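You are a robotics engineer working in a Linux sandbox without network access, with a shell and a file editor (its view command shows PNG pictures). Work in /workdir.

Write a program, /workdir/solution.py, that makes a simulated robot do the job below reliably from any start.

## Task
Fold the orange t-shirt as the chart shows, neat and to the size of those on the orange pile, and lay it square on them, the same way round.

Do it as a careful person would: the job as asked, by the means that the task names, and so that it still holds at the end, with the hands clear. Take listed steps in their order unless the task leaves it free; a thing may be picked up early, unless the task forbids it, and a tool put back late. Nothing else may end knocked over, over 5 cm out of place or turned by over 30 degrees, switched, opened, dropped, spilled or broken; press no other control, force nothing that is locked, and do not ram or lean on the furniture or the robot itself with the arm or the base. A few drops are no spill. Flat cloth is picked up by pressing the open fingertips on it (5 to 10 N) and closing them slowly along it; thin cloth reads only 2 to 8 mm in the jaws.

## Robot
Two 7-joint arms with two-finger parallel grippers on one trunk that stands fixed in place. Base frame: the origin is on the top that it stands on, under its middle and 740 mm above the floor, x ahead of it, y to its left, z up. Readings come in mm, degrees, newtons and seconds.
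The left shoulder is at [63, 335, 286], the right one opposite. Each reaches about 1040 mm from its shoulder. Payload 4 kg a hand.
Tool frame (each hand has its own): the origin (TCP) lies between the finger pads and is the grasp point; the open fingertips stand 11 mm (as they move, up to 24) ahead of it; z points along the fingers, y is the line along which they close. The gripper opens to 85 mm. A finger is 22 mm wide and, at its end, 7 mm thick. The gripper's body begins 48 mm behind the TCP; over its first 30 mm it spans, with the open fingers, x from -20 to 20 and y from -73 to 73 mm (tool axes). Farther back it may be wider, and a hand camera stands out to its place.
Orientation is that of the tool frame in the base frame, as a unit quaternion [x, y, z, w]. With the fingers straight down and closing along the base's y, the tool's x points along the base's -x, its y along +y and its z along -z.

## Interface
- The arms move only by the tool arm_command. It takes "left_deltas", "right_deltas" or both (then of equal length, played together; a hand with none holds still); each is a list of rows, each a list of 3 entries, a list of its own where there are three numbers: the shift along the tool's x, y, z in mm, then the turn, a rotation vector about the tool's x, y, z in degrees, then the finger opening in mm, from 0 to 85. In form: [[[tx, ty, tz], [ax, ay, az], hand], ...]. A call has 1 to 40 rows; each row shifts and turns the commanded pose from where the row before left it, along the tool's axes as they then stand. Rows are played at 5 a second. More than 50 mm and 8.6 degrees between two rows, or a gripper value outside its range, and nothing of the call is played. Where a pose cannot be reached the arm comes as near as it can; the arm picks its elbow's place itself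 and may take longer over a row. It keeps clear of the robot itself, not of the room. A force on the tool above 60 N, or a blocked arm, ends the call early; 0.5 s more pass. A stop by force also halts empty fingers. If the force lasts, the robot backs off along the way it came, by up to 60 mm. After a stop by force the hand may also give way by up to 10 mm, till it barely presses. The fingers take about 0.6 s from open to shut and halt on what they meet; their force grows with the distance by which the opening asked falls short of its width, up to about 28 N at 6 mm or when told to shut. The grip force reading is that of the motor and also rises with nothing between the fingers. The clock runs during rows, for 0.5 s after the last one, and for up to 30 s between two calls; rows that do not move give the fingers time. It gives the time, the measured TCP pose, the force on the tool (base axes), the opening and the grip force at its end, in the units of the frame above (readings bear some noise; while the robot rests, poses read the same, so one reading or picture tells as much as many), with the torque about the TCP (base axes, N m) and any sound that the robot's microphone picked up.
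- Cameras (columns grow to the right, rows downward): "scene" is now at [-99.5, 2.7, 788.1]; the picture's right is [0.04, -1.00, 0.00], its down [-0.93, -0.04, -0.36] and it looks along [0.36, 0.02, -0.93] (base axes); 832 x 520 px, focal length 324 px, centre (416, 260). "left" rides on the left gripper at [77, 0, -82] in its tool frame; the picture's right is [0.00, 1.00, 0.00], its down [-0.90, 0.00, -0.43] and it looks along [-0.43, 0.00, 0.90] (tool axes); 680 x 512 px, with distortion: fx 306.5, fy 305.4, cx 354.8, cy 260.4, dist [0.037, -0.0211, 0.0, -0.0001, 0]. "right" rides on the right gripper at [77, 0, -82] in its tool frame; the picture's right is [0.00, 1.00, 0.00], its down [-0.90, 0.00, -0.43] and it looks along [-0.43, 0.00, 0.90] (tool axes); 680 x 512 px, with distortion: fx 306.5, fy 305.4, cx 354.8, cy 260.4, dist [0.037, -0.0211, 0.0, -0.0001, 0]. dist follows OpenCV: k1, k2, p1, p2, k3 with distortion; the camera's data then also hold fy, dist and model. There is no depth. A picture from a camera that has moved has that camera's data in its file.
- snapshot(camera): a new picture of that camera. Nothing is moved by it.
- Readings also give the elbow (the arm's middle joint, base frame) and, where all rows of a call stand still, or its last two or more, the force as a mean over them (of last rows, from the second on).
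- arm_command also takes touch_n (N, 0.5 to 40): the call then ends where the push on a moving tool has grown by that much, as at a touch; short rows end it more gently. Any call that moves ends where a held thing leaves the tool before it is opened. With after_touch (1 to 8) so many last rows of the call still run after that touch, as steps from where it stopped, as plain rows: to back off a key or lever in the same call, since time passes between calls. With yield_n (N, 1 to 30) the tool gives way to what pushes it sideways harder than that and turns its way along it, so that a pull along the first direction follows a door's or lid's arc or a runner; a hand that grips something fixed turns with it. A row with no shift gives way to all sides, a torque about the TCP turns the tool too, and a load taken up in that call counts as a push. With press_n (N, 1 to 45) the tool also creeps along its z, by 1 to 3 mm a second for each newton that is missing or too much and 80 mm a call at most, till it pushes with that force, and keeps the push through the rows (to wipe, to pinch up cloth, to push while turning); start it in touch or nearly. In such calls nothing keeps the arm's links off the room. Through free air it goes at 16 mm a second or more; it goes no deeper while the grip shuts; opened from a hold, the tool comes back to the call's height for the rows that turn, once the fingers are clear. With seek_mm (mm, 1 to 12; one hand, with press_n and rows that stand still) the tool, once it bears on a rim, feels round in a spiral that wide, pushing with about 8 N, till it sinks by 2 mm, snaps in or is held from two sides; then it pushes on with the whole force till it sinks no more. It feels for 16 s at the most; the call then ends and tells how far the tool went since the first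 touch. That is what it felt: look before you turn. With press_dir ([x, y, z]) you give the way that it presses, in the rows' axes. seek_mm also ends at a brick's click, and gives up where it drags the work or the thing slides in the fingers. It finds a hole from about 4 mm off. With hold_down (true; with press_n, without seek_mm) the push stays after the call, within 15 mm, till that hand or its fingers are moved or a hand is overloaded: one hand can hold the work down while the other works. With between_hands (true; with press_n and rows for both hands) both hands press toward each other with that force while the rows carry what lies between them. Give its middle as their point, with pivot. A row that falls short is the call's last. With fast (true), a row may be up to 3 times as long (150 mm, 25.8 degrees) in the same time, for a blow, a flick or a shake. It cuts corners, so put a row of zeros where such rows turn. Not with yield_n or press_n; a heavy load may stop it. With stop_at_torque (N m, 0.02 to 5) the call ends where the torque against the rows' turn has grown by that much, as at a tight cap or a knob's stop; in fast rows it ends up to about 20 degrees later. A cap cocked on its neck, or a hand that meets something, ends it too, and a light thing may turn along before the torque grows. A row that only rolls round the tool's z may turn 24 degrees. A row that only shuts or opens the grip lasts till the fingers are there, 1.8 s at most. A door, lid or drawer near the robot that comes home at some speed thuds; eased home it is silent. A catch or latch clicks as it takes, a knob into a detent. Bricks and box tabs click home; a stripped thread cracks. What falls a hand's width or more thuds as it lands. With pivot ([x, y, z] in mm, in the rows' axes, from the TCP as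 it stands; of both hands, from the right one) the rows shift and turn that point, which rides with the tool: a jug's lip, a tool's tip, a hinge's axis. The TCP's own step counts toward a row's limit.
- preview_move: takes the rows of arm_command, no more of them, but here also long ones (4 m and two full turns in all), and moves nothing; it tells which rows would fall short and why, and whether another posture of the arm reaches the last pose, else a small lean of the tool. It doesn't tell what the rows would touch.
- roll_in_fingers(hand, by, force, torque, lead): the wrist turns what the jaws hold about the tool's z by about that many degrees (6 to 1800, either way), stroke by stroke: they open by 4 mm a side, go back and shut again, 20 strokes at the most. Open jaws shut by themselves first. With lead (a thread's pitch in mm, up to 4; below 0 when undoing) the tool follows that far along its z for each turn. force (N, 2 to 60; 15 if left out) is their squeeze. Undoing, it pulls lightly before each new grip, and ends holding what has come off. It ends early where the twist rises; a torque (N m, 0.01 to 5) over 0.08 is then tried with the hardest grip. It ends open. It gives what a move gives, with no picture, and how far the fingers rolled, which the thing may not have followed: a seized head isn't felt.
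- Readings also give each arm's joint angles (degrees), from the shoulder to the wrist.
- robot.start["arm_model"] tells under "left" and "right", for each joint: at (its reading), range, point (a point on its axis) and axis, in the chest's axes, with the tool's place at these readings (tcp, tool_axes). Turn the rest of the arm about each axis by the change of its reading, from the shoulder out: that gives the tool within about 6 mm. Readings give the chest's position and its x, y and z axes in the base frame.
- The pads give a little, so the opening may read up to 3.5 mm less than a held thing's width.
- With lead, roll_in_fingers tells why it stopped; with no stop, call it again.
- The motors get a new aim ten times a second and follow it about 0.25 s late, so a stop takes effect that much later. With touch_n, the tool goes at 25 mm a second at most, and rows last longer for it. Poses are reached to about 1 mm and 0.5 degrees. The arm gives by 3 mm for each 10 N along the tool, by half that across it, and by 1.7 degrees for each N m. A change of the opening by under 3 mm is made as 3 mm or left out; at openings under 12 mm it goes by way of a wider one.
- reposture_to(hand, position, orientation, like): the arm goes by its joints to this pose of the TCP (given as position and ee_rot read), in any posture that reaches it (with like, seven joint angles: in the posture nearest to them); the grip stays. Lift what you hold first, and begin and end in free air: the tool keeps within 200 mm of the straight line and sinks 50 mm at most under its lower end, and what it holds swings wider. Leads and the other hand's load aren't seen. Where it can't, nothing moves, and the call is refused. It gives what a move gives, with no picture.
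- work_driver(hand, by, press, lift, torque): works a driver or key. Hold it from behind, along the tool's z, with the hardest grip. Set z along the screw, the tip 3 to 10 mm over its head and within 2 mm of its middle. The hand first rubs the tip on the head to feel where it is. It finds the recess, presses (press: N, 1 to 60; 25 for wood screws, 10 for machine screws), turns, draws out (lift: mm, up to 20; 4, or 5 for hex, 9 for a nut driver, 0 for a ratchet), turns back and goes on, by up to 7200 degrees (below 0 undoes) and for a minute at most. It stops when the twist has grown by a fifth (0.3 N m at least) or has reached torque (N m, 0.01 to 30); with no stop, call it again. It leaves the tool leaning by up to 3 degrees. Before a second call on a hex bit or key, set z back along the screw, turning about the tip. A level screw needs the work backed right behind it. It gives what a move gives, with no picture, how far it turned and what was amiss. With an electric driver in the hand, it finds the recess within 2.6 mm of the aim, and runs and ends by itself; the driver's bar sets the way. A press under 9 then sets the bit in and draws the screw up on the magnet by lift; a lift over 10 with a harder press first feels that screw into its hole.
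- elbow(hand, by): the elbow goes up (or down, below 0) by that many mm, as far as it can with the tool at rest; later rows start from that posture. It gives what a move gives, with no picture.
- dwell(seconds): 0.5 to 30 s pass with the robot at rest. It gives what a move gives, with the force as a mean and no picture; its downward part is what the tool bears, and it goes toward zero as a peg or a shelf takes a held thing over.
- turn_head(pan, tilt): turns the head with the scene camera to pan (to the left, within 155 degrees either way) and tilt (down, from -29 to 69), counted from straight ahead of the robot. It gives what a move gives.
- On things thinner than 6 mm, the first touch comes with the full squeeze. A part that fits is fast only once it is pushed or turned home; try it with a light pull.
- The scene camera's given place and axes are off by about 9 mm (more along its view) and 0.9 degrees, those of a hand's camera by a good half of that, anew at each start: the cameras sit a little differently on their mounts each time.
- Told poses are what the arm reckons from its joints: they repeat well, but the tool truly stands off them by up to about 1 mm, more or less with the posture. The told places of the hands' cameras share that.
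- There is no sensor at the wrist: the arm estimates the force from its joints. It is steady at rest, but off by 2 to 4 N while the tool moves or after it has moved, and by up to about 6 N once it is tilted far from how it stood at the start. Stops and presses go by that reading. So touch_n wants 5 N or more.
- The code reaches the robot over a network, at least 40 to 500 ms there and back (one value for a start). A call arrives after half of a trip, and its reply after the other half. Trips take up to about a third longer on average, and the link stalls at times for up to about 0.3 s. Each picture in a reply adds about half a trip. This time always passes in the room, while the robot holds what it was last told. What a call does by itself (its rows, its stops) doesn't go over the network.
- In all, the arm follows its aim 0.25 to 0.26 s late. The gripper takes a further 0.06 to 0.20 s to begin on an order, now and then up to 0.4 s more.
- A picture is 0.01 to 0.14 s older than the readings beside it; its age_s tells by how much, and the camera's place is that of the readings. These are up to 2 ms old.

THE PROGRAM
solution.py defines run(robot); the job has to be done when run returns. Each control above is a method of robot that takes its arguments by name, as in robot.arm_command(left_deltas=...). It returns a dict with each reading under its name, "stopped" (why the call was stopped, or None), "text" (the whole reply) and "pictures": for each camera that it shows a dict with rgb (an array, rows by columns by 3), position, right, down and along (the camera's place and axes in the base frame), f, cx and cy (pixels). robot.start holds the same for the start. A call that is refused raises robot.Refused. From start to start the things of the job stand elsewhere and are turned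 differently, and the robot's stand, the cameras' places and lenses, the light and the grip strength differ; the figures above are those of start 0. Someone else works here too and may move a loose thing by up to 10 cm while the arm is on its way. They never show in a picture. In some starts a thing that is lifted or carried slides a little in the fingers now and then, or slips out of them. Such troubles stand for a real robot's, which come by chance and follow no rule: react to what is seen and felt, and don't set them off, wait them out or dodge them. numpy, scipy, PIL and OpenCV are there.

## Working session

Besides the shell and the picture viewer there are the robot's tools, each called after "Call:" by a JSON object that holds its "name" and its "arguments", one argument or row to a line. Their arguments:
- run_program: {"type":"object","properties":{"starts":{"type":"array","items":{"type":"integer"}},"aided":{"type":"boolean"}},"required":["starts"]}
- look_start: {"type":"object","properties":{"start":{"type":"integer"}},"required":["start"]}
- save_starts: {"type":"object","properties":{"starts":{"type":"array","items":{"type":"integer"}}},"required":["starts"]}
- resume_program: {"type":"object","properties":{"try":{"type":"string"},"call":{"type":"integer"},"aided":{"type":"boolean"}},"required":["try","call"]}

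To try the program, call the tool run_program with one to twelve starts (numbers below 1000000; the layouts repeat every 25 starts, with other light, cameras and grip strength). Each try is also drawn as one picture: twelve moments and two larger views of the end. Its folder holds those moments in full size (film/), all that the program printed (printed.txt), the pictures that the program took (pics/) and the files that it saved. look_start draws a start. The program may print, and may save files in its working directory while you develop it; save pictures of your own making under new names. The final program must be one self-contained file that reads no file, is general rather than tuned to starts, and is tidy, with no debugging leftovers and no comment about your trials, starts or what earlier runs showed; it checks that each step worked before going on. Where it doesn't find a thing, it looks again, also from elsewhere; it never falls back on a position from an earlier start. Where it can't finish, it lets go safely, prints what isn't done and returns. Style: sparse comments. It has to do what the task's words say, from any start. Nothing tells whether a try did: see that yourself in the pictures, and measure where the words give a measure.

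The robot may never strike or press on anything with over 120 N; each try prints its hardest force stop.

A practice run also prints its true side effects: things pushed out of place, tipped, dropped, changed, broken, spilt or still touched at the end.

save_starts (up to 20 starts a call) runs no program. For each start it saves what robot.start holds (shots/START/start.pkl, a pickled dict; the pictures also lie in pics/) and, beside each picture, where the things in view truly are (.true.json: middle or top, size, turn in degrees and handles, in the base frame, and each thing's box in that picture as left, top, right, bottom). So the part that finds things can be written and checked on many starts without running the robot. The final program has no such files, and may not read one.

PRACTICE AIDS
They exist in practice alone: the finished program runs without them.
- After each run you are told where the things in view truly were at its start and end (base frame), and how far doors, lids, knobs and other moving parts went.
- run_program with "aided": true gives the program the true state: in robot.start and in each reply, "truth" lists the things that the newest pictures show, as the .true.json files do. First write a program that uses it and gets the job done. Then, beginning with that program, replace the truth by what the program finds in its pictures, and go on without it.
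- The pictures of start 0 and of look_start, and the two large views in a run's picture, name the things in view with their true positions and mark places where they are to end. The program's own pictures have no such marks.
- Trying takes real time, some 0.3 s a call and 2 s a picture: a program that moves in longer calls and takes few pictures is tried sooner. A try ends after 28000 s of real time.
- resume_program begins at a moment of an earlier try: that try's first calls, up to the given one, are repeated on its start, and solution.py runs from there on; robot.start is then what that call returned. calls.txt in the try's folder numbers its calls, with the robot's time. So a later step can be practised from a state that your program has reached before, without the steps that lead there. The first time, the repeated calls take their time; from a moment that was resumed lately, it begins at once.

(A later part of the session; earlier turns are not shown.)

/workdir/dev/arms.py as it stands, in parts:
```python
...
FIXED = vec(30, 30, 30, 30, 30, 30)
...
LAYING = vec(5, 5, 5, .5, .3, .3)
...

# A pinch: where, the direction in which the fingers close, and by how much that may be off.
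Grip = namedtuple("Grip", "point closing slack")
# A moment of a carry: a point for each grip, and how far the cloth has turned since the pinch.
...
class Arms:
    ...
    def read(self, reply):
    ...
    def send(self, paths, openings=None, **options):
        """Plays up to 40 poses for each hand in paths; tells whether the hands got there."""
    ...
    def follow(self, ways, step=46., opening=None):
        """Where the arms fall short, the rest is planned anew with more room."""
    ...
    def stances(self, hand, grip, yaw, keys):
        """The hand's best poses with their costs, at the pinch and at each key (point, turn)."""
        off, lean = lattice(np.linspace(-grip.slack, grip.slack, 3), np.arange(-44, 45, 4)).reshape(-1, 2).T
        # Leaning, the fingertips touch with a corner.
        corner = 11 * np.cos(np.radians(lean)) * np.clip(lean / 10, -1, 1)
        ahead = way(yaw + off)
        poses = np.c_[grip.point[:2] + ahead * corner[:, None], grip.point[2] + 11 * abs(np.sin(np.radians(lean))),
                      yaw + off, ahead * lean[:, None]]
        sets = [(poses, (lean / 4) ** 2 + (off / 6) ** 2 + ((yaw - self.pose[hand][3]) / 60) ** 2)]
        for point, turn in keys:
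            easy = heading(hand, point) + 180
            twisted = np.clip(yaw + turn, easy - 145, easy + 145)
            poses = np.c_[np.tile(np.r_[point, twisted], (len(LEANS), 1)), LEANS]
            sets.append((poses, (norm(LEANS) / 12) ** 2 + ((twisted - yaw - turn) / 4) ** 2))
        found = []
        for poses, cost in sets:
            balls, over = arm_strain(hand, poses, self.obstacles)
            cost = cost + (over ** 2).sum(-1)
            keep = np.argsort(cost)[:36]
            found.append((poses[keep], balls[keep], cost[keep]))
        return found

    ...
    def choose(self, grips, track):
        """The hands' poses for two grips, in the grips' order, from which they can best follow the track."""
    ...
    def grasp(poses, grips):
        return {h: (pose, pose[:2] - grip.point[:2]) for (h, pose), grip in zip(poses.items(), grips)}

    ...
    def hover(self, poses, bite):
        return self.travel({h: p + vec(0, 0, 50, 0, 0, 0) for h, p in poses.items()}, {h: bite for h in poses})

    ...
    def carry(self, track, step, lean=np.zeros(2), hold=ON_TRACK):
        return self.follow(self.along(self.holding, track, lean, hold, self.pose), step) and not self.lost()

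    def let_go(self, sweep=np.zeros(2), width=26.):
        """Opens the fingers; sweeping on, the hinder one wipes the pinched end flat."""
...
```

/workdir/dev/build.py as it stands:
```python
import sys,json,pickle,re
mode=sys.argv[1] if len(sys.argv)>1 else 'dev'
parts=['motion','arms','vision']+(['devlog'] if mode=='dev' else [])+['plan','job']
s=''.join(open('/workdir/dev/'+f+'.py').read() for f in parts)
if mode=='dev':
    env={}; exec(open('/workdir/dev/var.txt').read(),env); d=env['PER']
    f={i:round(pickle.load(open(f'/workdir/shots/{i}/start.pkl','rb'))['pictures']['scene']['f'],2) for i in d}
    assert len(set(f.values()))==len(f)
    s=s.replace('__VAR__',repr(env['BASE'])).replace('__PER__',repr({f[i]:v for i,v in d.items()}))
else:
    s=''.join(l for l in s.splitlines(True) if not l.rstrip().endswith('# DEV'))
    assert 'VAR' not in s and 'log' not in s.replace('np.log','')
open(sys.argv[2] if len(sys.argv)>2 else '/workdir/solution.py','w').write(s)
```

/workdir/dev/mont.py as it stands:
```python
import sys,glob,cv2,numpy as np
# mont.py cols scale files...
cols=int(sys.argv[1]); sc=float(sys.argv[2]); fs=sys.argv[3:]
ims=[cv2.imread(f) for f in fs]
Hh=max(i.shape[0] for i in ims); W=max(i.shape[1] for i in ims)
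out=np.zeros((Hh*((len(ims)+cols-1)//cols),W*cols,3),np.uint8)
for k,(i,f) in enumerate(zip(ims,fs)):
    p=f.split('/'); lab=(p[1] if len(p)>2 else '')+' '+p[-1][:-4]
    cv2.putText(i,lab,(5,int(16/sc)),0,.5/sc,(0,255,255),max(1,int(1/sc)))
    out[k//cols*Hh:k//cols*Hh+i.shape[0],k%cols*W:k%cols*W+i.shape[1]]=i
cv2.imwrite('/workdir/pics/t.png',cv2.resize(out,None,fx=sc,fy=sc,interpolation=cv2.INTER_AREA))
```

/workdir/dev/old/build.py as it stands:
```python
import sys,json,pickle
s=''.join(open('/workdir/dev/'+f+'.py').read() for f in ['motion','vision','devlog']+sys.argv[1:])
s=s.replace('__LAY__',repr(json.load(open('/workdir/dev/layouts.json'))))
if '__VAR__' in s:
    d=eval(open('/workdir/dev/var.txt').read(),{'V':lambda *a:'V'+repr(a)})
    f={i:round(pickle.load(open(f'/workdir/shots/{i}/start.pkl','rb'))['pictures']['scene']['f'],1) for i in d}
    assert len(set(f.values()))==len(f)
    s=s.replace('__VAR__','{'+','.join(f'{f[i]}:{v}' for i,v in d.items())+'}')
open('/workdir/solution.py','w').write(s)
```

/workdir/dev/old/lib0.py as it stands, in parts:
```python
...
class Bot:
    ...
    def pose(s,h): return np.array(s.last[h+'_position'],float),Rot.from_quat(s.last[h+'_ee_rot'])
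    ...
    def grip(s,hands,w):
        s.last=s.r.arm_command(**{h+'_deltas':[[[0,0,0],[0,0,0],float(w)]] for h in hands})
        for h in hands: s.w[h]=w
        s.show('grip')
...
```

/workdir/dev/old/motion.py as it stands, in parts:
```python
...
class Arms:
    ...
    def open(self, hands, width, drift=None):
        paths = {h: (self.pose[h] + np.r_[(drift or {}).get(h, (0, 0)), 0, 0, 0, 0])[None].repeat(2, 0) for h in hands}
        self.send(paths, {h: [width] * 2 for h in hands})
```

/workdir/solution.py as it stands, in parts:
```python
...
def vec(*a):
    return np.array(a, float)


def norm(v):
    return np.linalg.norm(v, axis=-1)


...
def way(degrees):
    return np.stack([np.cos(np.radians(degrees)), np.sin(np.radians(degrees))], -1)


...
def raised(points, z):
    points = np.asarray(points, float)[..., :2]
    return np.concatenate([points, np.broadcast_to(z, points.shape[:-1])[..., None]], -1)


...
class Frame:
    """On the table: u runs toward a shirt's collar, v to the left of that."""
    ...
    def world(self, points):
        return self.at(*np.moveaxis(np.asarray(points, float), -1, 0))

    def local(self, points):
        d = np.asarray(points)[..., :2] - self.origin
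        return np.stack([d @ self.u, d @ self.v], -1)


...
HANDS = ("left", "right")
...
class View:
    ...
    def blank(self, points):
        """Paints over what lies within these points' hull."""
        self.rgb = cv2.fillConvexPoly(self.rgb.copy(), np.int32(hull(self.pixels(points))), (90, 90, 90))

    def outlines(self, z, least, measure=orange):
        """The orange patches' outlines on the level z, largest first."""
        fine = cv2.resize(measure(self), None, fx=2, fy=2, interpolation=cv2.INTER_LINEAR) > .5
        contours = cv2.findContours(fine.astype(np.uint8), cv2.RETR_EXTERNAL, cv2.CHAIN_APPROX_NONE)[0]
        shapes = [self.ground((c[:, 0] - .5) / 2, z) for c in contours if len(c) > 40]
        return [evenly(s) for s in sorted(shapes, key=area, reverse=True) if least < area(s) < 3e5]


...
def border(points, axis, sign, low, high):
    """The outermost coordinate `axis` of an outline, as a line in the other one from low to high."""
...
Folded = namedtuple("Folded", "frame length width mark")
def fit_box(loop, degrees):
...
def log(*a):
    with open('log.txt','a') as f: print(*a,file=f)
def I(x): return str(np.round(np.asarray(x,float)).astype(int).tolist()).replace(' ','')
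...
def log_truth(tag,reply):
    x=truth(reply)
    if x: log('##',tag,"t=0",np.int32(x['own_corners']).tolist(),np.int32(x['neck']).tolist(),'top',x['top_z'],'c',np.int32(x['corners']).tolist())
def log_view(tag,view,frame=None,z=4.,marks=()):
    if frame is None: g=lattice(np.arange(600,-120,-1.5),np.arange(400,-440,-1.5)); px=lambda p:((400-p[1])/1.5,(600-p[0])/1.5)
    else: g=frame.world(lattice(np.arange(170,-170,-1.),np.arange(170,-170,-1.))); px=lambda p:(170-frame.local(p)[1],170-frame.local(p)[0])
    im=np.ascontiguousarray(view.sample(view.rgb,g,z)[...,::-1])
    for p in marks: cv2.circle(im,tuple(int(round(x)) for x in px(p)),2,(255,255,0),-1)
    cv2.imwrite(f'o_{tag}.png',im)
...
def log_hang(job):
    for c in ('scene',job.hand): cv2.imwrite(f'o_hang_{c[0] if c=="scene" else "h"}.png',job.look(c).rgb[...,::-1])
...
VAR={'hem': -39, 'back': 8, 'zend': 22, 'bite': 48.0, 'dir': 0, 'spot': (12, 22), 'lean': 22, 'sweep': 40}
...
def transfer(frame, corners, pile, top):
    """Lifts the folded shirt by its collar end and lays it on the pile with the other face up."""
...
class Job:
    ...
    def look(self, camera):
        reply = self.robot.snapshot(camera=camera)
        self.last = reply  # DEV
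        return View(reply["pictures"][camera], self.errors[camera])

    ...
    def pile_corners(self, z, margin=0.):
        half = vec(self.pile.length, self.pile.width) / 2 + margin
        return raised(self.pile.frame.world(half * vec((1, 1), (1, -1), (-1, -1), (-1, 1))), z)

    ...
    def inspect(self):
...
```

View /workdir/pics/a.png

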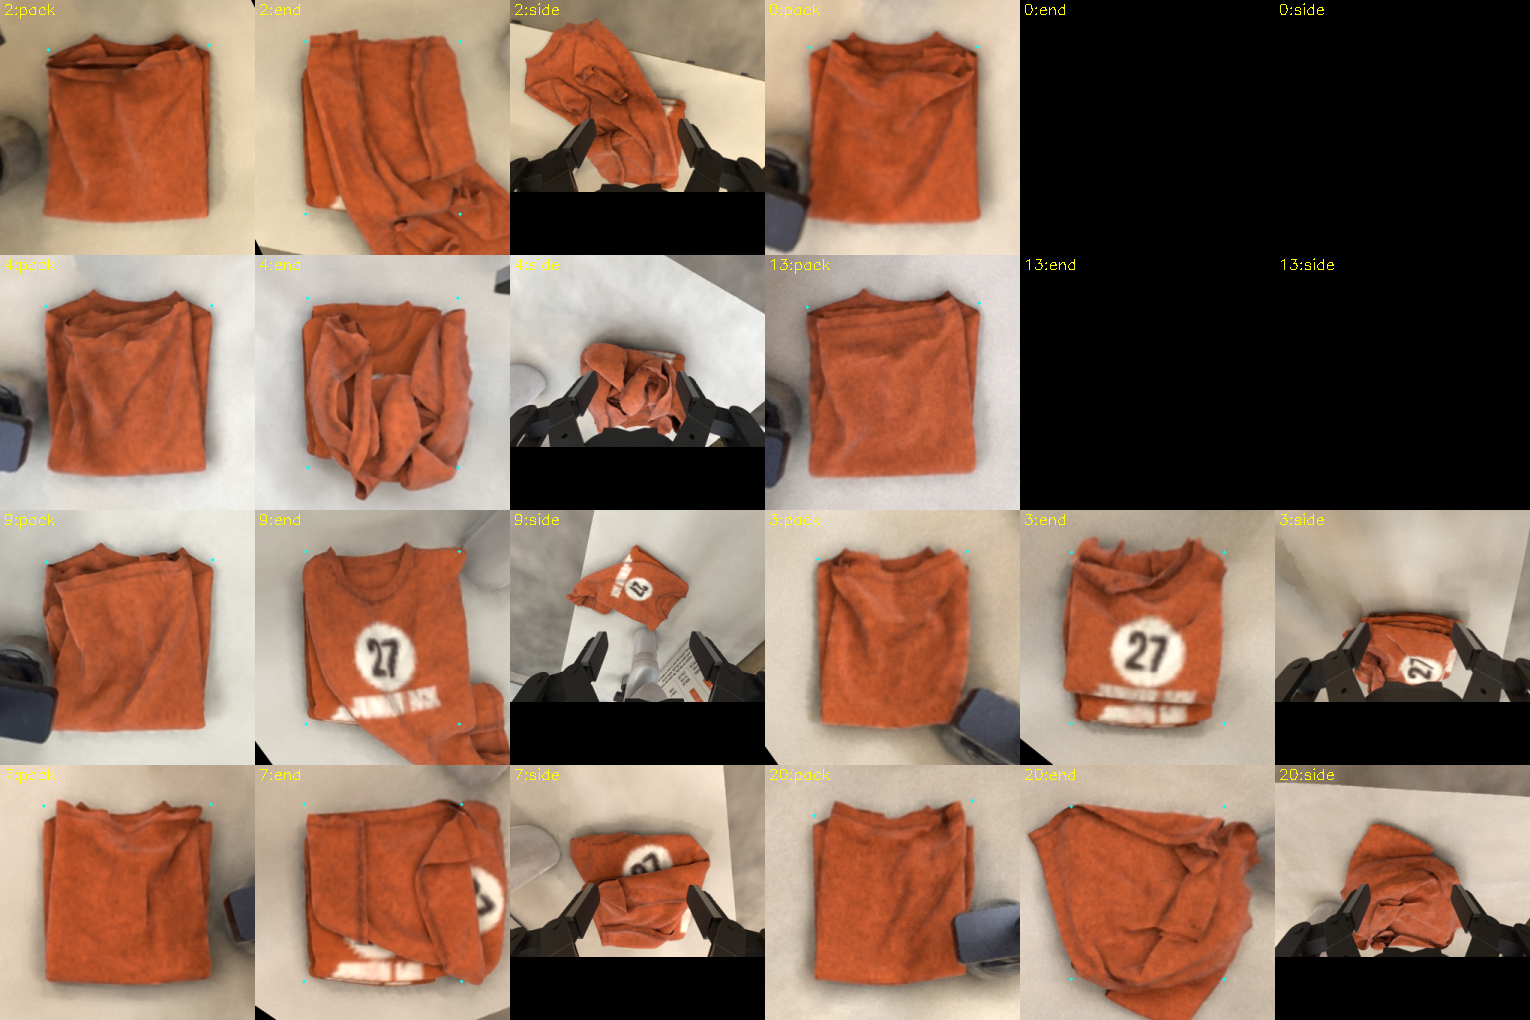

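View /workdir/pics/b.png

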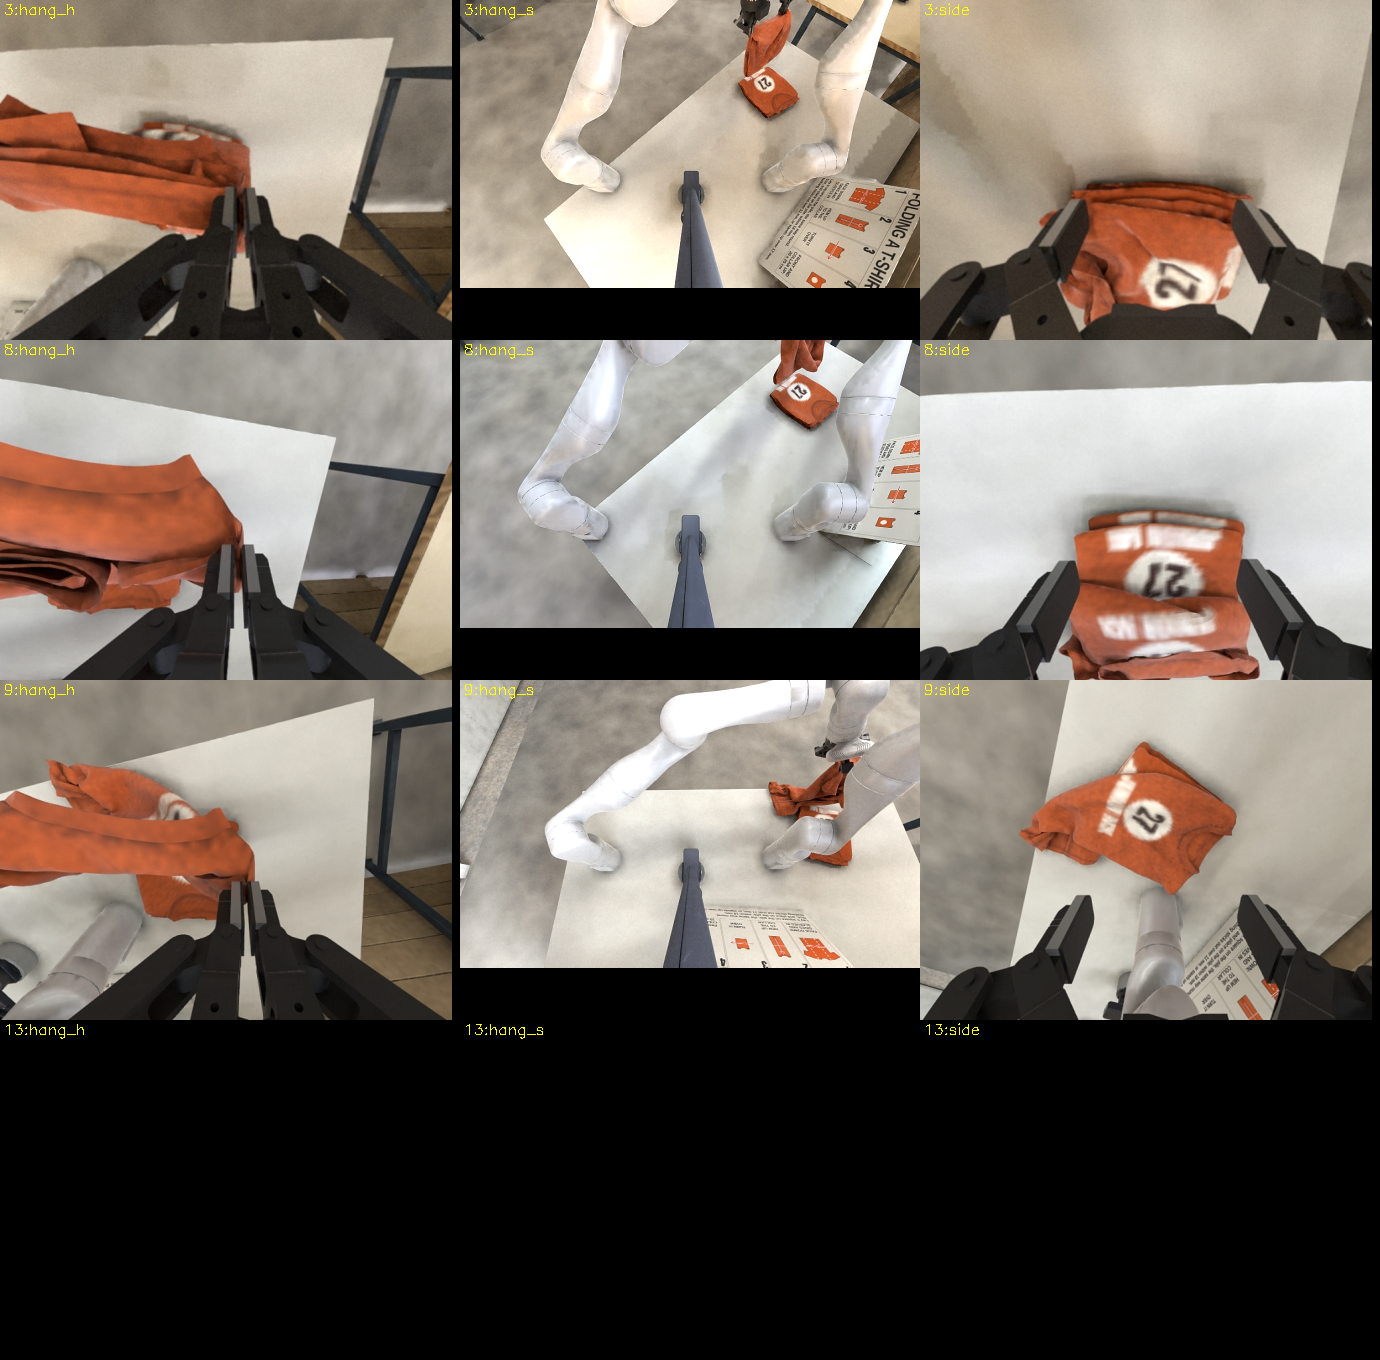

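```bash
cd /workdir; for s in 2 0 17 4 13 9 3 8 7 20 16 1; do echo "== $s"; grep -E '^(survey|strip|neck|pack|side|drag|take)' runs/014_start$s/log.txt | grep -v '^take' | cut -c1-170; grep '^take' runs/014_start$s/log.txt | tail -1; done; nproc; cat runs/014_start2/printed.txt | head
```

```text
== 2
survey hand right [5.2, 0.2, 0.1, -0.0, 0.4, 0.1] scene [1.6, 1.8, -2.8, -0.2, 0.2, 0.6] top 35.1 pile [224,-543] -168.2 [231,206] [-39,6] edge -430 179.9 clutter [[-209,
side 1 True [256,-174] 101 [[20,174],[344,219]]
drag [[50,110],[385,112]]
side -1 True [201,-204] 99 [[20,-175],[384,-235]]
strip ['-98', '-103', '-106', '-109', '97', '104', '107', '107']
neck True [42,3] [42,-1] 2
pack [168,72] 102 [248,217] [[110,-108],[104,106]]
take {'right': '[233,186,8,192,0,0]', 'left': '[77,149,12,202,19,7]'}
== 0
survey hand right [4.7, 0.6, 0.2, 0.0, 0.1, -0.1] scene [-4.4, -5.0, -7.0, 0.8, -0.5, -0.2] top 36.6 pile [115,-534] -163.2 [235,209] [-39,6] edge -386 179.8 clutter [[-2
side 1 True [263,-168] 101 [[20,173],[344,232]]
drag [[50,114],[385,112]]
side -1 True [184,-189] 104 [[20,-178],[370,-273]]
strip ['-104', '-106', '-109', '-113', '105', '104', '103', '112']
neck True [63,-2] [63,-3] 3
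pack [127,99] 106 [252,228] [[108,-113],[107,111]]
take {'left': '[177,216,12,186,-20,-2]', 'right': '[15,166,8,196,0,0]'}
== 17
survey hand right [2.0, -1.0, -0.3, 0.1, 0.0, -0.0] scene [-9.1, 0.6, -13.2, 0.1, -0.3, 2.3] top 36.2 pile [622,-530] -130.9 [230,205] [-39,5] edge -333 -135.4 clutter []
side -1 True [247,-4] -53 [[20,-174],[381,-208]]
drag [[50,-108],[385,-115]]
side 1 True [190,-88] -51 [[20,175],[352,264]]
strip ['-96', '-103', '-109', '-115', '91', '104', '111', '115']
neck False [0,30] [0,0] -9
pack [360,-295] -53 [255,252] [[100,-116],[99,128]]
take {'right': '[336,-422,8,37,0,0]', 'left': '[490,-309,14,47,-22,-23]'}
== 4
survey hand right [3.8, -0.4, 0.2, 0.0, 0.1, -0.0] scene [4.2, -0.2, 20.8, -0.1, 0.2, 0.1] top 36.3 pile [147,-612] -156.0 [226,200] [-38,5] edge -426 -180.0 clutter [[-1
side 1 True [249,-180] 101 [[20,170],[344,213]]
drag [[50,104],[385,107]]
side -1 True [187,-210] 96 [[20,-170],[379,-234]]
strip ['-87', '-98', '-103', '-110', '84', '97', '103', '109']
neck True [35,1] [35,-6] 1
pack [160,67] 101 [243,215] [[103,-112],[102,109]]
take {'right': '[234,177,8,191,0,0]', 'left': '[62,145,12,201,19,7]'}
== 13
survey hand right [3.9, -1.2, -0.2, 0.1, 0.3, 0.1] scene [-0.6, -1.5, -7.9, 0.3, 0.1, -0.5] top 36.6 pile [216,-555] -161.8 [231,206] [-39,5] edge -431 179.9 clutter [[-1
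side 1 True [258,-171] 104 [[20,178],[344,210]]
drag [[50,120],[385,118]]
side -1 True [191,-202] 97 [[20,-173],[384,-238]]
strip ['-96', '-105', '-108', '-114', '95', '104', '109', '112']
neck True [47,-3] [47,-18] 1
pack [162,79] 101 [245,225] [[106,-115],[101,114]]
take {'right': '[249,178,8,281,0,0]', 'left': '[42,142,10,111,-4,11]'}
== 9
survey hand right [-3.9, -0.9, 0.0, 0.1, -0.2, -0.0] scene [-0.8, -0.3, -2.9, 0.0, -0.1, 0.5] top 36.0 pile [149,-532] 167.5 [229,205] [-39,5] edge -379 -179.9 clutter [[
side 1 False [235,-169] 96 [[20,187],[352,218]]
drag [[50,105],[385,114]]
side -1 True [153,-214] 98 [[20,-171],[373,-264]]
strip ['-82', '-98', '-104', '-108', '95', '94', '95', '115']
neck True [44,-12] [44,-30] 1
pack [134,73] 100 [245,216] [[104,-113],[101,108]]
take {'right': '[221,168,8,280,0,0]', 'left': '[21,138,10,110,-3,8]'}
== 3
survey hand right [-2.1, 5.5, 2.0, -0.5, -0.3, -0.1] scene [-0.8, -4.8, 7.6, 0.5, -0.2, 0.1] top 36.4 pile [472,-361] -146.1 [227,204] [-39,5] edge -331 -135.2 clutter [[
side -1 True [107,250] -52 [[20,-175],[374,-211]]
drag [[50,-107],[385,-111]]
side 1 True [10,176] -58 [[20,176],[367,271]]
strip ['-88', '-71', '-93', '-101', '79', '88', '94', '99']
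neck True [38,4] [38,11] 0
pack [168,-43] -58 [235,197] [[115,-99],[105,100]]
take {'right': '[145,-173,12,132,13,-15]', 'left': '[286,-63,8,122,0,0]'}
== 8
survey hand right [-0.6, -0.9, -0.8, 0.0, 0.2, 0.1] scene [-4.2, 2.3, -18.9, 0.5, -0.1, -0.4] top 36.5 pile [588,-474] -136.3 [235,209] [-40,6] edge -331 -134.8 clutter [
side -1 True [196,19] -49 [[20,-171],[379,-222]]
drag [[50,-117],[385,-115]]
side 1 True [132,-55] -49 [[20,175],[363,271]]
strip ['-106', '-104', '-104', '-103', '100', '106', '105', '102']
neck False [0,40] [0,0] -19
pack [332,-247] -51 [255,254] [[102,-135],[104,80]]
take {'right': '[279,-381,9,139,-3,3]', 'left': '[435,-264,8,129,0,0]'}
== 7
survey hand right [-0.3, 0.1, 0.2, 0.0, 0.0, 0.0] scene [0.9, -1.9, -3.4, 0.3, 0.2, 0.8] top 35.2 pile [210,-549] 158.2 [236,211] [-39,5] edge -432 179.7 clutter [[-210,-
side -1 True [283,184] -106 [[20,-174],[385,-218]]
drag [[50,-109],[385,-115]]
side 1 True [229,197] -104 [[20,175],[344,254]]
strip ['-101', '-105', '-108', '-110', '98', '106', '109', '109']
neck True [55,-12] [55,-11] -2
pack [160,-81] -107 [241,223] [[118,-111],[116,112]]
take {'right': '[47,-157,10,128,7,-10]', 'left': '[220,-202,8,38,0,0]'}
== 20
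survey hand right [-2.5, -0.1, 0.2, 0.0, -0.4, -0.1] scene [-1.6, -0.9, -10.1, 0.1, -0.0, 0.1] top 35.1 pile [123,-547] -177.3 [230,204] [-38,5] edge -379 179.7 clutter [
side -1 True [243,176] -99 [[20,-174],[377,-217]]
drag [[50,-105],[385,-113]]
side 1 True [167,195] -102 [[20,175],[363,273]]
strip ['-93', '-95', '-94', '-110', '89', '98', '103', '104']
neck True [44,6] [44,20] -1
pack [123,-87] -99 [240,210] [[123,-106],[103,105]]
take {'right': '[27,-183,12,136,14,-14]', 'left': '[196,-185,8,46,0,0]'}
== 16
survey hand right [2.6, 1.7, 1.4, -0.1, 0.0, -0.0] scene [-2.3, -2.1, -24.7, 0.5, -0.0, 0.0] top 35.8 pile [498,-345] -134.0 [236,210] [-39,6] edge -334 -135.4 clutter [[
side -1 True [95,248] -51 [[20,-175],[381,-222]]
drag [[50,-119],[385,-117]]
take {'right': '[37,147,8,309,-5,6]', 'left': '[256,-118,6,129,0,0]'}
== 1
survey hand right [0.3, 2.9, 1.5, -0.3, 0.1, 0.0] scene [4.9, 2.1, 22.1, -1.0, 0.3, 0.2] top 36.6 pile [573,-407] -115.2 [230,205] [-38,6] edge -334 -135.4 clutter [[-69,
side -1 True [82,1] -36 [[20,-182],[374,-212]]
drag [[50,-118],[385,-118]]
side 1 True [48,-80] -37 [[20,176],[358,271]]
strip ['-107', '-108', '-107', '-106', '101', '110', '110', '104']
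neck True [50,1] [50,9] -2
pack [261,-270] -43 [250,222] [[100,-104],[114,106]]
take {'right': '[254,-388,10,172,-8,1]', 'left': '[392,-282,11,92,0,-16]'}
2
```

```bash
cd /workdir; python3 dev/grid.py 014 2,0,4,13,9,7,20,1 flat,half,strip 0.62 2 '(20,460,80,480)'
```

```text
(no output)
```

View /workdir/pics/t.png

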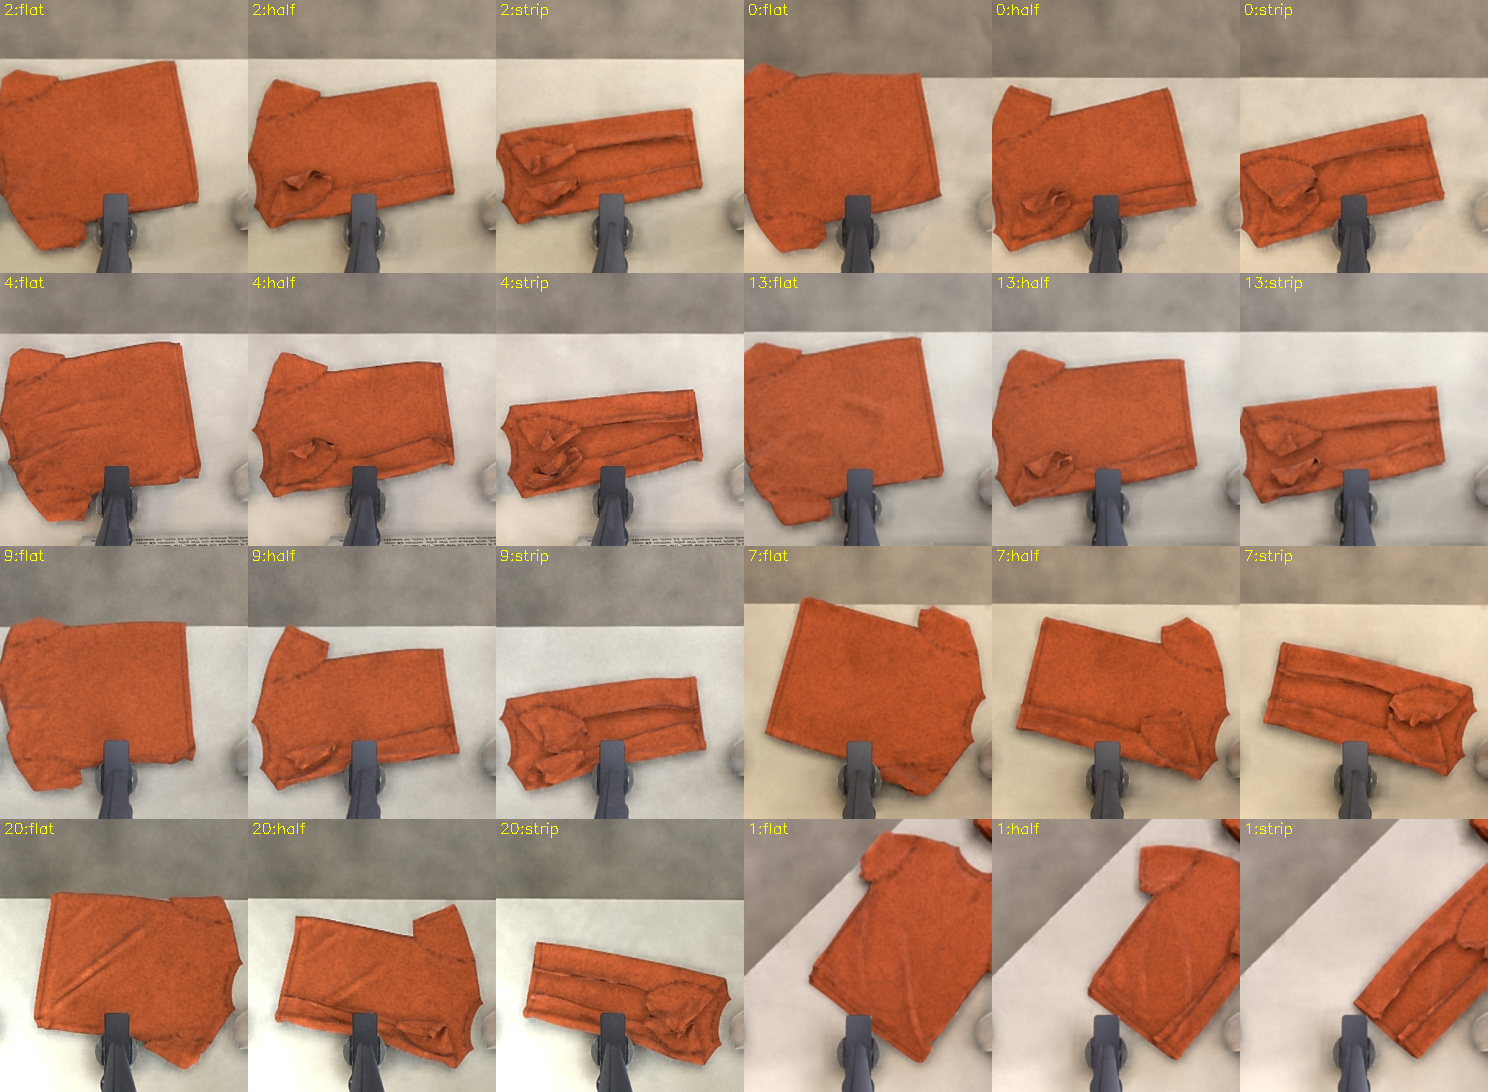

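```bash
cd /workdir; cp -r dev /tmp/dev_014_backup; cp -r dev dev/old/v014 2>/dev/null
python3 - <<'E'
import re
p='/workdir/dev/arms.py'; s=open(p).read()
s=s.replace('''# A pinch: where, the direction in which the fingers close, and by how much that may be off.
Grip = namedtuple("Grip", "point closing slack")''','''# A pinch: where, the direction in which the fingers close, by how much that may be off, and their lean that way.
Grip = namedtuple("Grip", "point closing slack tilt", defaults=[0.])''')
s=s.replace("yaw + off, ahead * lean[:, None]]","yaw + off, ahead * lean[:, None] + grip.tilt * way(grip.closing + off)]")
open(p,'w').write(s)
E
cat > dev/exp.py <<'E'


import re as _re
def restore(robot, run):
    job = Job(robot)
    text = open(f'/workdir/runs/{run}/log.txt').read()
    m = _re.search(r'survey hand (\w+) (\[.*?\]) scene (\[.*?\]) top (\S+) pile (\S+) (\S+) (\S+) (\S+) edge (\S+) (\S+)', text)
    job.hand = m[1]; job.errors[m[1]] = np.array(eval(m[2])); job.errors['scene'] = np.array(eval(m[3])); job.top = float(m[4])
    f = Frame(eval(m[5]), float(m[6])); job.pile = Folded(f, *eval(m[7]), f.world(eval(m[8])))
    job.edge = Frame(float(m[9]) * way(float(m[10])), float(m[10]))
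    m = _re.search(r'\npack (\S+) (\S+)', text); job.frame = Frame(eval(m[1]), float(m[2]))
    return job

def peek(job, tag):
    for h in HANDS:
        cv2.imwrite(f'p_{tag}_{h[0]}.png', job.look(h).rgb[..., ::-1])

def run(robot):
    X = __X__
    VAR.update(X); log('VAR', VAR)
    job = restore(robot, X['run']); arms = job.arms
    view = job.look(job.hand)
    view.blank(np.r_[job.pile_corners(0., 14.), job.pile_corners(job.top, 14.)])
    loop = min(view.outlines(12., 25000.), key=lambda o: norm(o.mean(0) - job.frame.origin))
    box = fit_box(loop, job.frame.degrees)
    points = box.frame.local(loop)
    v = vec(*[border(points, 1, side, 20, 90)(85) for side in (-1, 1)])
    points = np.c_[[border(points, 0, 1, at - 12, at + 12)(at) for at in v - vec(-22, 22)], v]
    log('pack', I(box.frame.origin), I(box.frame.degrees), I([box.length, box.width]), I(points))
    log_view('pack', view, box.frame, 12., box.frame.world(points))
    move, onward = transfer(box.frame, points, job.pile.frame, job.top), way(job.pile.frame.degrees + VAR['dir'] * vec(1, -1))
    tilt = X['tilt']; s = np.sin(np.radians(tilt))
    move = move._replace(grips=[g._replace(tilt=tilt, point=raised(g.point, 5 + (move.bite / 2 + 7) * s)) for g in move.grips])
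    poses = arms.choose(move.grips, move.track)
    log('take', {h: I(p) for h, p in poses.items()})
    arms.hover(poses, move.bite)
    arms.follow({h: [(p + vec(0, 0, 3, 0, 0, 0), FIXED)] for h, p in poses.items()}, 25.)
    peek(job, '0down')
    for i, closing in enumerate(X['steps']):
        closing = vec(*closing)
        arms.send({h: np.tile(arms.pose[h], (len(closing), 1)) - np.outer(X['sink'] * s * (arms.opening[h] - move.bite * closing) / 2, vec(0, 0, 1, 0, 0, 0)) for h in poses},
                  {h: move.bite * closing for h in poses}, press_n=X['press'])
        peek(job, f'{i+1}close')
    arms.holding = arms.grasp({h: arms.pose[h] for h in poses}, move.grips)
    arms.carry(move.track[:1], 30.)
    peek(job, '8lift'); log_truth('lift', job.last)
    if X.get('stop'): return
    arms.carry(move.track[1:-4], 30.)
    log_hang(job)
    arms.carry(move.track[-4:], 22., lean=-VAR['lean'] * onward, hold=LAYING)
    peek(job, '9laid')
    arms.let_go(VAR['sweep'] * onward)
    job.inspect()
E
cat > dev/mkexp.sh <<'E'
#!/bin/bash
cd /workdir; python3 dev/build.py; python3 - "$1" "${2:-exp}" <<'P'
import sys
s=open('/workdir/dev/'+sys.argv[2]+'.py').read().replace('__X__','dict('+sys.argv[1]+')')
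open('/workdir/solution.py','a').write(s)
P
python3 -m py_compile solution.py
E
chmod +x dev/mkexp.sh; dev/mkexp.sh "run='014_start2',tilt=18,sink=1,press=7.,steps=[(1,1),(.8,.6),(.45,.3),(.15,0,0)],stop=1"
```

```text
(no output)
```

Call:
{"name": "resume_program", "arguments": {
  "try": "014_start2",
  "call": 63,
  "aided": true
}}

```text
start 2: the program ran to its end; ended at 213 s after 20 calls; force stops 2, the hardest at 73 N; side effects: race tee is still touched; picture: runs/015_start2/film.png
truly, at the start (base frame, mm): orange t-shirt middle [177.0, -177.0, 23.0], its own corners (two of the hem, then the upper outer ends) [[353.0, -46.0, 2.0], [296.0, -369.0, 2.0], [77.0, -212.0, 1.0], [79.0, -128.0, 1.0]], the middle of its top edge [113.0, -197.0, 35.0], 37% lying open; folded orange t-shirt middle [225.0, -543.0, 31.0], turned 103.0 degrees; folded orange t-shirt middle [225.0, -553.0, 10.0], turned 100.0 degrees
truly, at the end (base frame, mm): orange t-shirt middle [168.0, 64.0, 20.0], its own corners (two of the hem, then the upper outer ends) [[202.0, 173.0, 85.0], [79.0, 141.0, 77.0], [92.0, 64.0, 9.0], [183.0, 110.0, 25.0]], the middle of its top edge [149.0, 182.0, 2.0], 29% lying open
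```

```bash
cd /workdir; ls -t runs | head -2; cat runs/$(ls -t runs | head -1)/log.txt
```

```text
015_start2
014_start20
VAR {'hem': -39, 'back': 8, 'zend': 22, 'bite': 48.0, 'dir': 0, 'spot': (12, 22), 'lean': 22, 'sweep': 40, 'run': '014_start2', 'tilt': 18, 'sink': 1, 'press': 7.0, 'steps': [(1, 1), (0.8, 0.6), (0.45, 0.3), (0.15, 0, 0)], 'stop': 1}
pack [166,72] 102 [248,218] [[110,-109],[104,106]]
   hold 1707 2277 {'right': '[232,185,15,192,4,-18]', 'left': '[74,148,21,22,40,-3]'}
   hold 1819 2277 {'right': '[232,185,15,372,4,-18]', 'left': '[74,148,21,22,40,-3]'}
take {'right': '[232,185,15,192,4,-18]', 'left': '[74,148,21,22,40,-3]'}
   plan strain 18 row 3/19 pair (4, 3) at [177,283,260,101,6,5,226,151,232,217,-7,-1]
t=201.4 r=1168  | l [74,147,72,22,40,-3] e2/1 F[1,-1,0] w48.0 | r [232,186,64,192,3,-18] e1/0 F[-1,0,-1] w48.0
t=203.4 r=1173  | l [74,148,23,22,40,-4] e1/0 F[1,0,1] w48.0 | r [232,186,18,192,4,-18] e1/0 F[0,2,1] w48.0
t=204.8 r=1186  | r [232,183,12,192,4,-18] e7/0 F[-1,0,-1] w48.0 | l [77,147,20,22,40,-4] e5/0 F[1,1,0] w48.0
t=206.2 r=1200  | r [233,184,10,192,4,-18] e1/0 F[0,1,0] w28.9 | l [76,146,18,22,40,-4] e2/0 F[0,0,1] w28.3
t=208.1 r=1222  | r [232,184,6,192,4,-17] e2/0 F[0,2,6] w13.7 | l [76,144,15,22,40,-4] e3/1 F[-1,1,1] w13.7
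t=209.8 r=1248 stopped in row 3 (left hand): the arm was blocked (upper arm on the robot's body); the commanded pose is now the measured one | r [233,182,7,192,4,-18] e3/0 F[0,-1,2] w3.6 | l [76,140,13,22,39,-5] e3/1 F[-1,0,2] w5.2
   !! [128,47,-16,142,63,45,-50] [75,61,-2,62,10,74,-69] [76,140,13,22,39,-5,233,182,7,192,4,-18] ['the left upper arm leant on something, up to 65 N', 'hardest press of base, trunk or arm so far: 65 N', 'stops so far: 4, the hardest at 73 N', "stopped in row 3 (left hand): the arm was blocked (upper arm on the robot's body); the commanded pose is now the measured one"]
t=212.5 r=1276  | l [83,110,89,22,1,4] e2/0 F[1,0,0] w4.4 | r [239,153,89,192,0,0] e2/0 F[1,1,0] w3.6
## lift t=0 [[202, 173, 85], [79, 141, 77], [92, 64, 9], [183, 110, 25]] [149, 182, 2] top 111.0 c [[254, 192, 5], [34, 141, 6], [85, -59, 17], [296, -17, 10]]
```

```bash
cd /workdir/runs/015_start2; python3 ../../dev/mont.py 4 0.6 p_0down_r.png p_1close_r.png p_2close_r.png p_3close_r.png p_4close_r.png p_8lift_r.png p_0down_l.png p_2close_l.png p_3close_l.png p_4close_l.png p_8lift_l.png; grep -B3 -A1 '!!' ../014_start2/log.txt | cut -c1-330
```

```text
neck True [42,3] [42,-1] 2
t=181.6 r=1918  | l [70,137,32,20,9,8] e1/1 F[2,-1,1] w3.2 | r [214,165,33,190,4,-22] e1/0 F[-1,-1,2] w4.0
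t=182.9 r=1941  | r [214,166,33,190,4,-22] e9/0 F[0,-1,1] w26.0 | l [68,147,33,20,9,8] e1/1 F[1,0,1] w26.0
   !! [101,25,1,145,19,21,42] [68,62,-23,60,26,84,-82] [68,147,33,20,9,8,214,166,33,190,4,-22] ['right hand out of reach, approached as far as the arm can: row 1 (row 1: the arm would meet the other arm; short by 9.0 mm and 0.0 degrees)']
t=183.8 r=1959  | l [66,159,33,20,9,11] e26/5 F[1,0,0] w26.0 | r [214,167,33,190,4,-22] e40/0 F[0,-1,1] w26.0
   !! [101,26,0,144,18,24,42] [68,62,-23,60,26,84,-82] [66,159,33,20,9,11,214,167,33,190,4,-22] ['right hand out of reach, approached as far as the arm can: row 1 (row 1: the arm would meet the other arm; short by 13.0 mm and 0.0 degrees)']
t=185.4 r=1986  | l [61,186,33,20,11,17] e1/0 F[3,-2,0] w26.0 | r [208,205,33,190,3,-22] e1/0 F[0,1,0] w26.0
   plan strain 19 row 7/26 pair (2, 2) at [151,249,182,59,2,10,228,165,160,207,-12,-18]
t=188.3 r=2003 stopped in row 11 (right hand): the arm was blocked; the commanded pose is now the measured one | l [187,298,221,75,2,7] e285/128 F[0,0,0] w26.0 | r [241,174,166,210,-19,-15] e175/52 F[0,2,-10] w84.8
   !! [70,-24,22,135,16,72,50] [53,60,-36,44,16,102,-48] [187,298,221,75,2,7,241,174,166,210,-19,-15] ['stops so far: 1', 'stopped in row 11 (right hand): the arm was blocked; the commanded pose is now the measured one']
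   plan strain 46 row 4/18 pair (4, 7) at [222,328,265,104,3,6,211,155,209,224,-10,-7]
t=190.4 r=2007 stopped in row 8 (right hand): the force on the tool passed its limit at 72 N (the readings are from after the stop) (hand on the other arm); the commanded pose is now the measured one | l [191,291,273,114,1,-1] e272/93 F[0,0,0] w26.0 | r [217,145,245,223,-10,-7] e89/37 F[1,2,0] w84.8
   !! [54,-29,19,127,9,79,28] [49,42,-40,62,17,92,-40] [191,291,273,114,1,-1,217,145,245,223,-10,-7] ['stops so far: 2, the hardest at 72 N', 'stopped in row 8 (right hand): the force on the tool passed its limit at 72 N (the readings are from after the stop) (hand on the other arm); the commanded pose is now the measured one']
   plan strain 44 row 1/14 pair (4, 7) at [213,318,278,116,1,0,198,146,232,223,-2,-8]
t=191.6 r=2009 stopped in row 3 (right hand): the force on the tool passed its limit at 73 N (the readings are from after the stop) (hand on the other arm); the commanded pose is now the measured one | l [195,315,267,111,2,2] e255/97 F[1,0,0] w26.0 | r [223,152,232,217,-4,-8] e104/39 F[-2,1,-2] w84.8
   !! [53,-29,20,128,12,80,31] [54,41,-35,63,20,90,-48] [195,315,267,111,2,2,223,152,232,217,-4,-8] ['stops so far: 3, the hardest at 73 N', 'stopped in row 3 (right hand): the force on the tool passed its limit at 73 N (the readings are from after the stop) (hand on the other arm); the commanded pose is now the measured one']
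## pack t=0 [[182, 190, 8], [97, 172, 7], [93, 64, 9], [183, 107, 23]] [150, 182, 2] top 50.0 c [[253, 192, 5], [38, 142, 10], [83, -59, 17], [295, -20, 9]]
```

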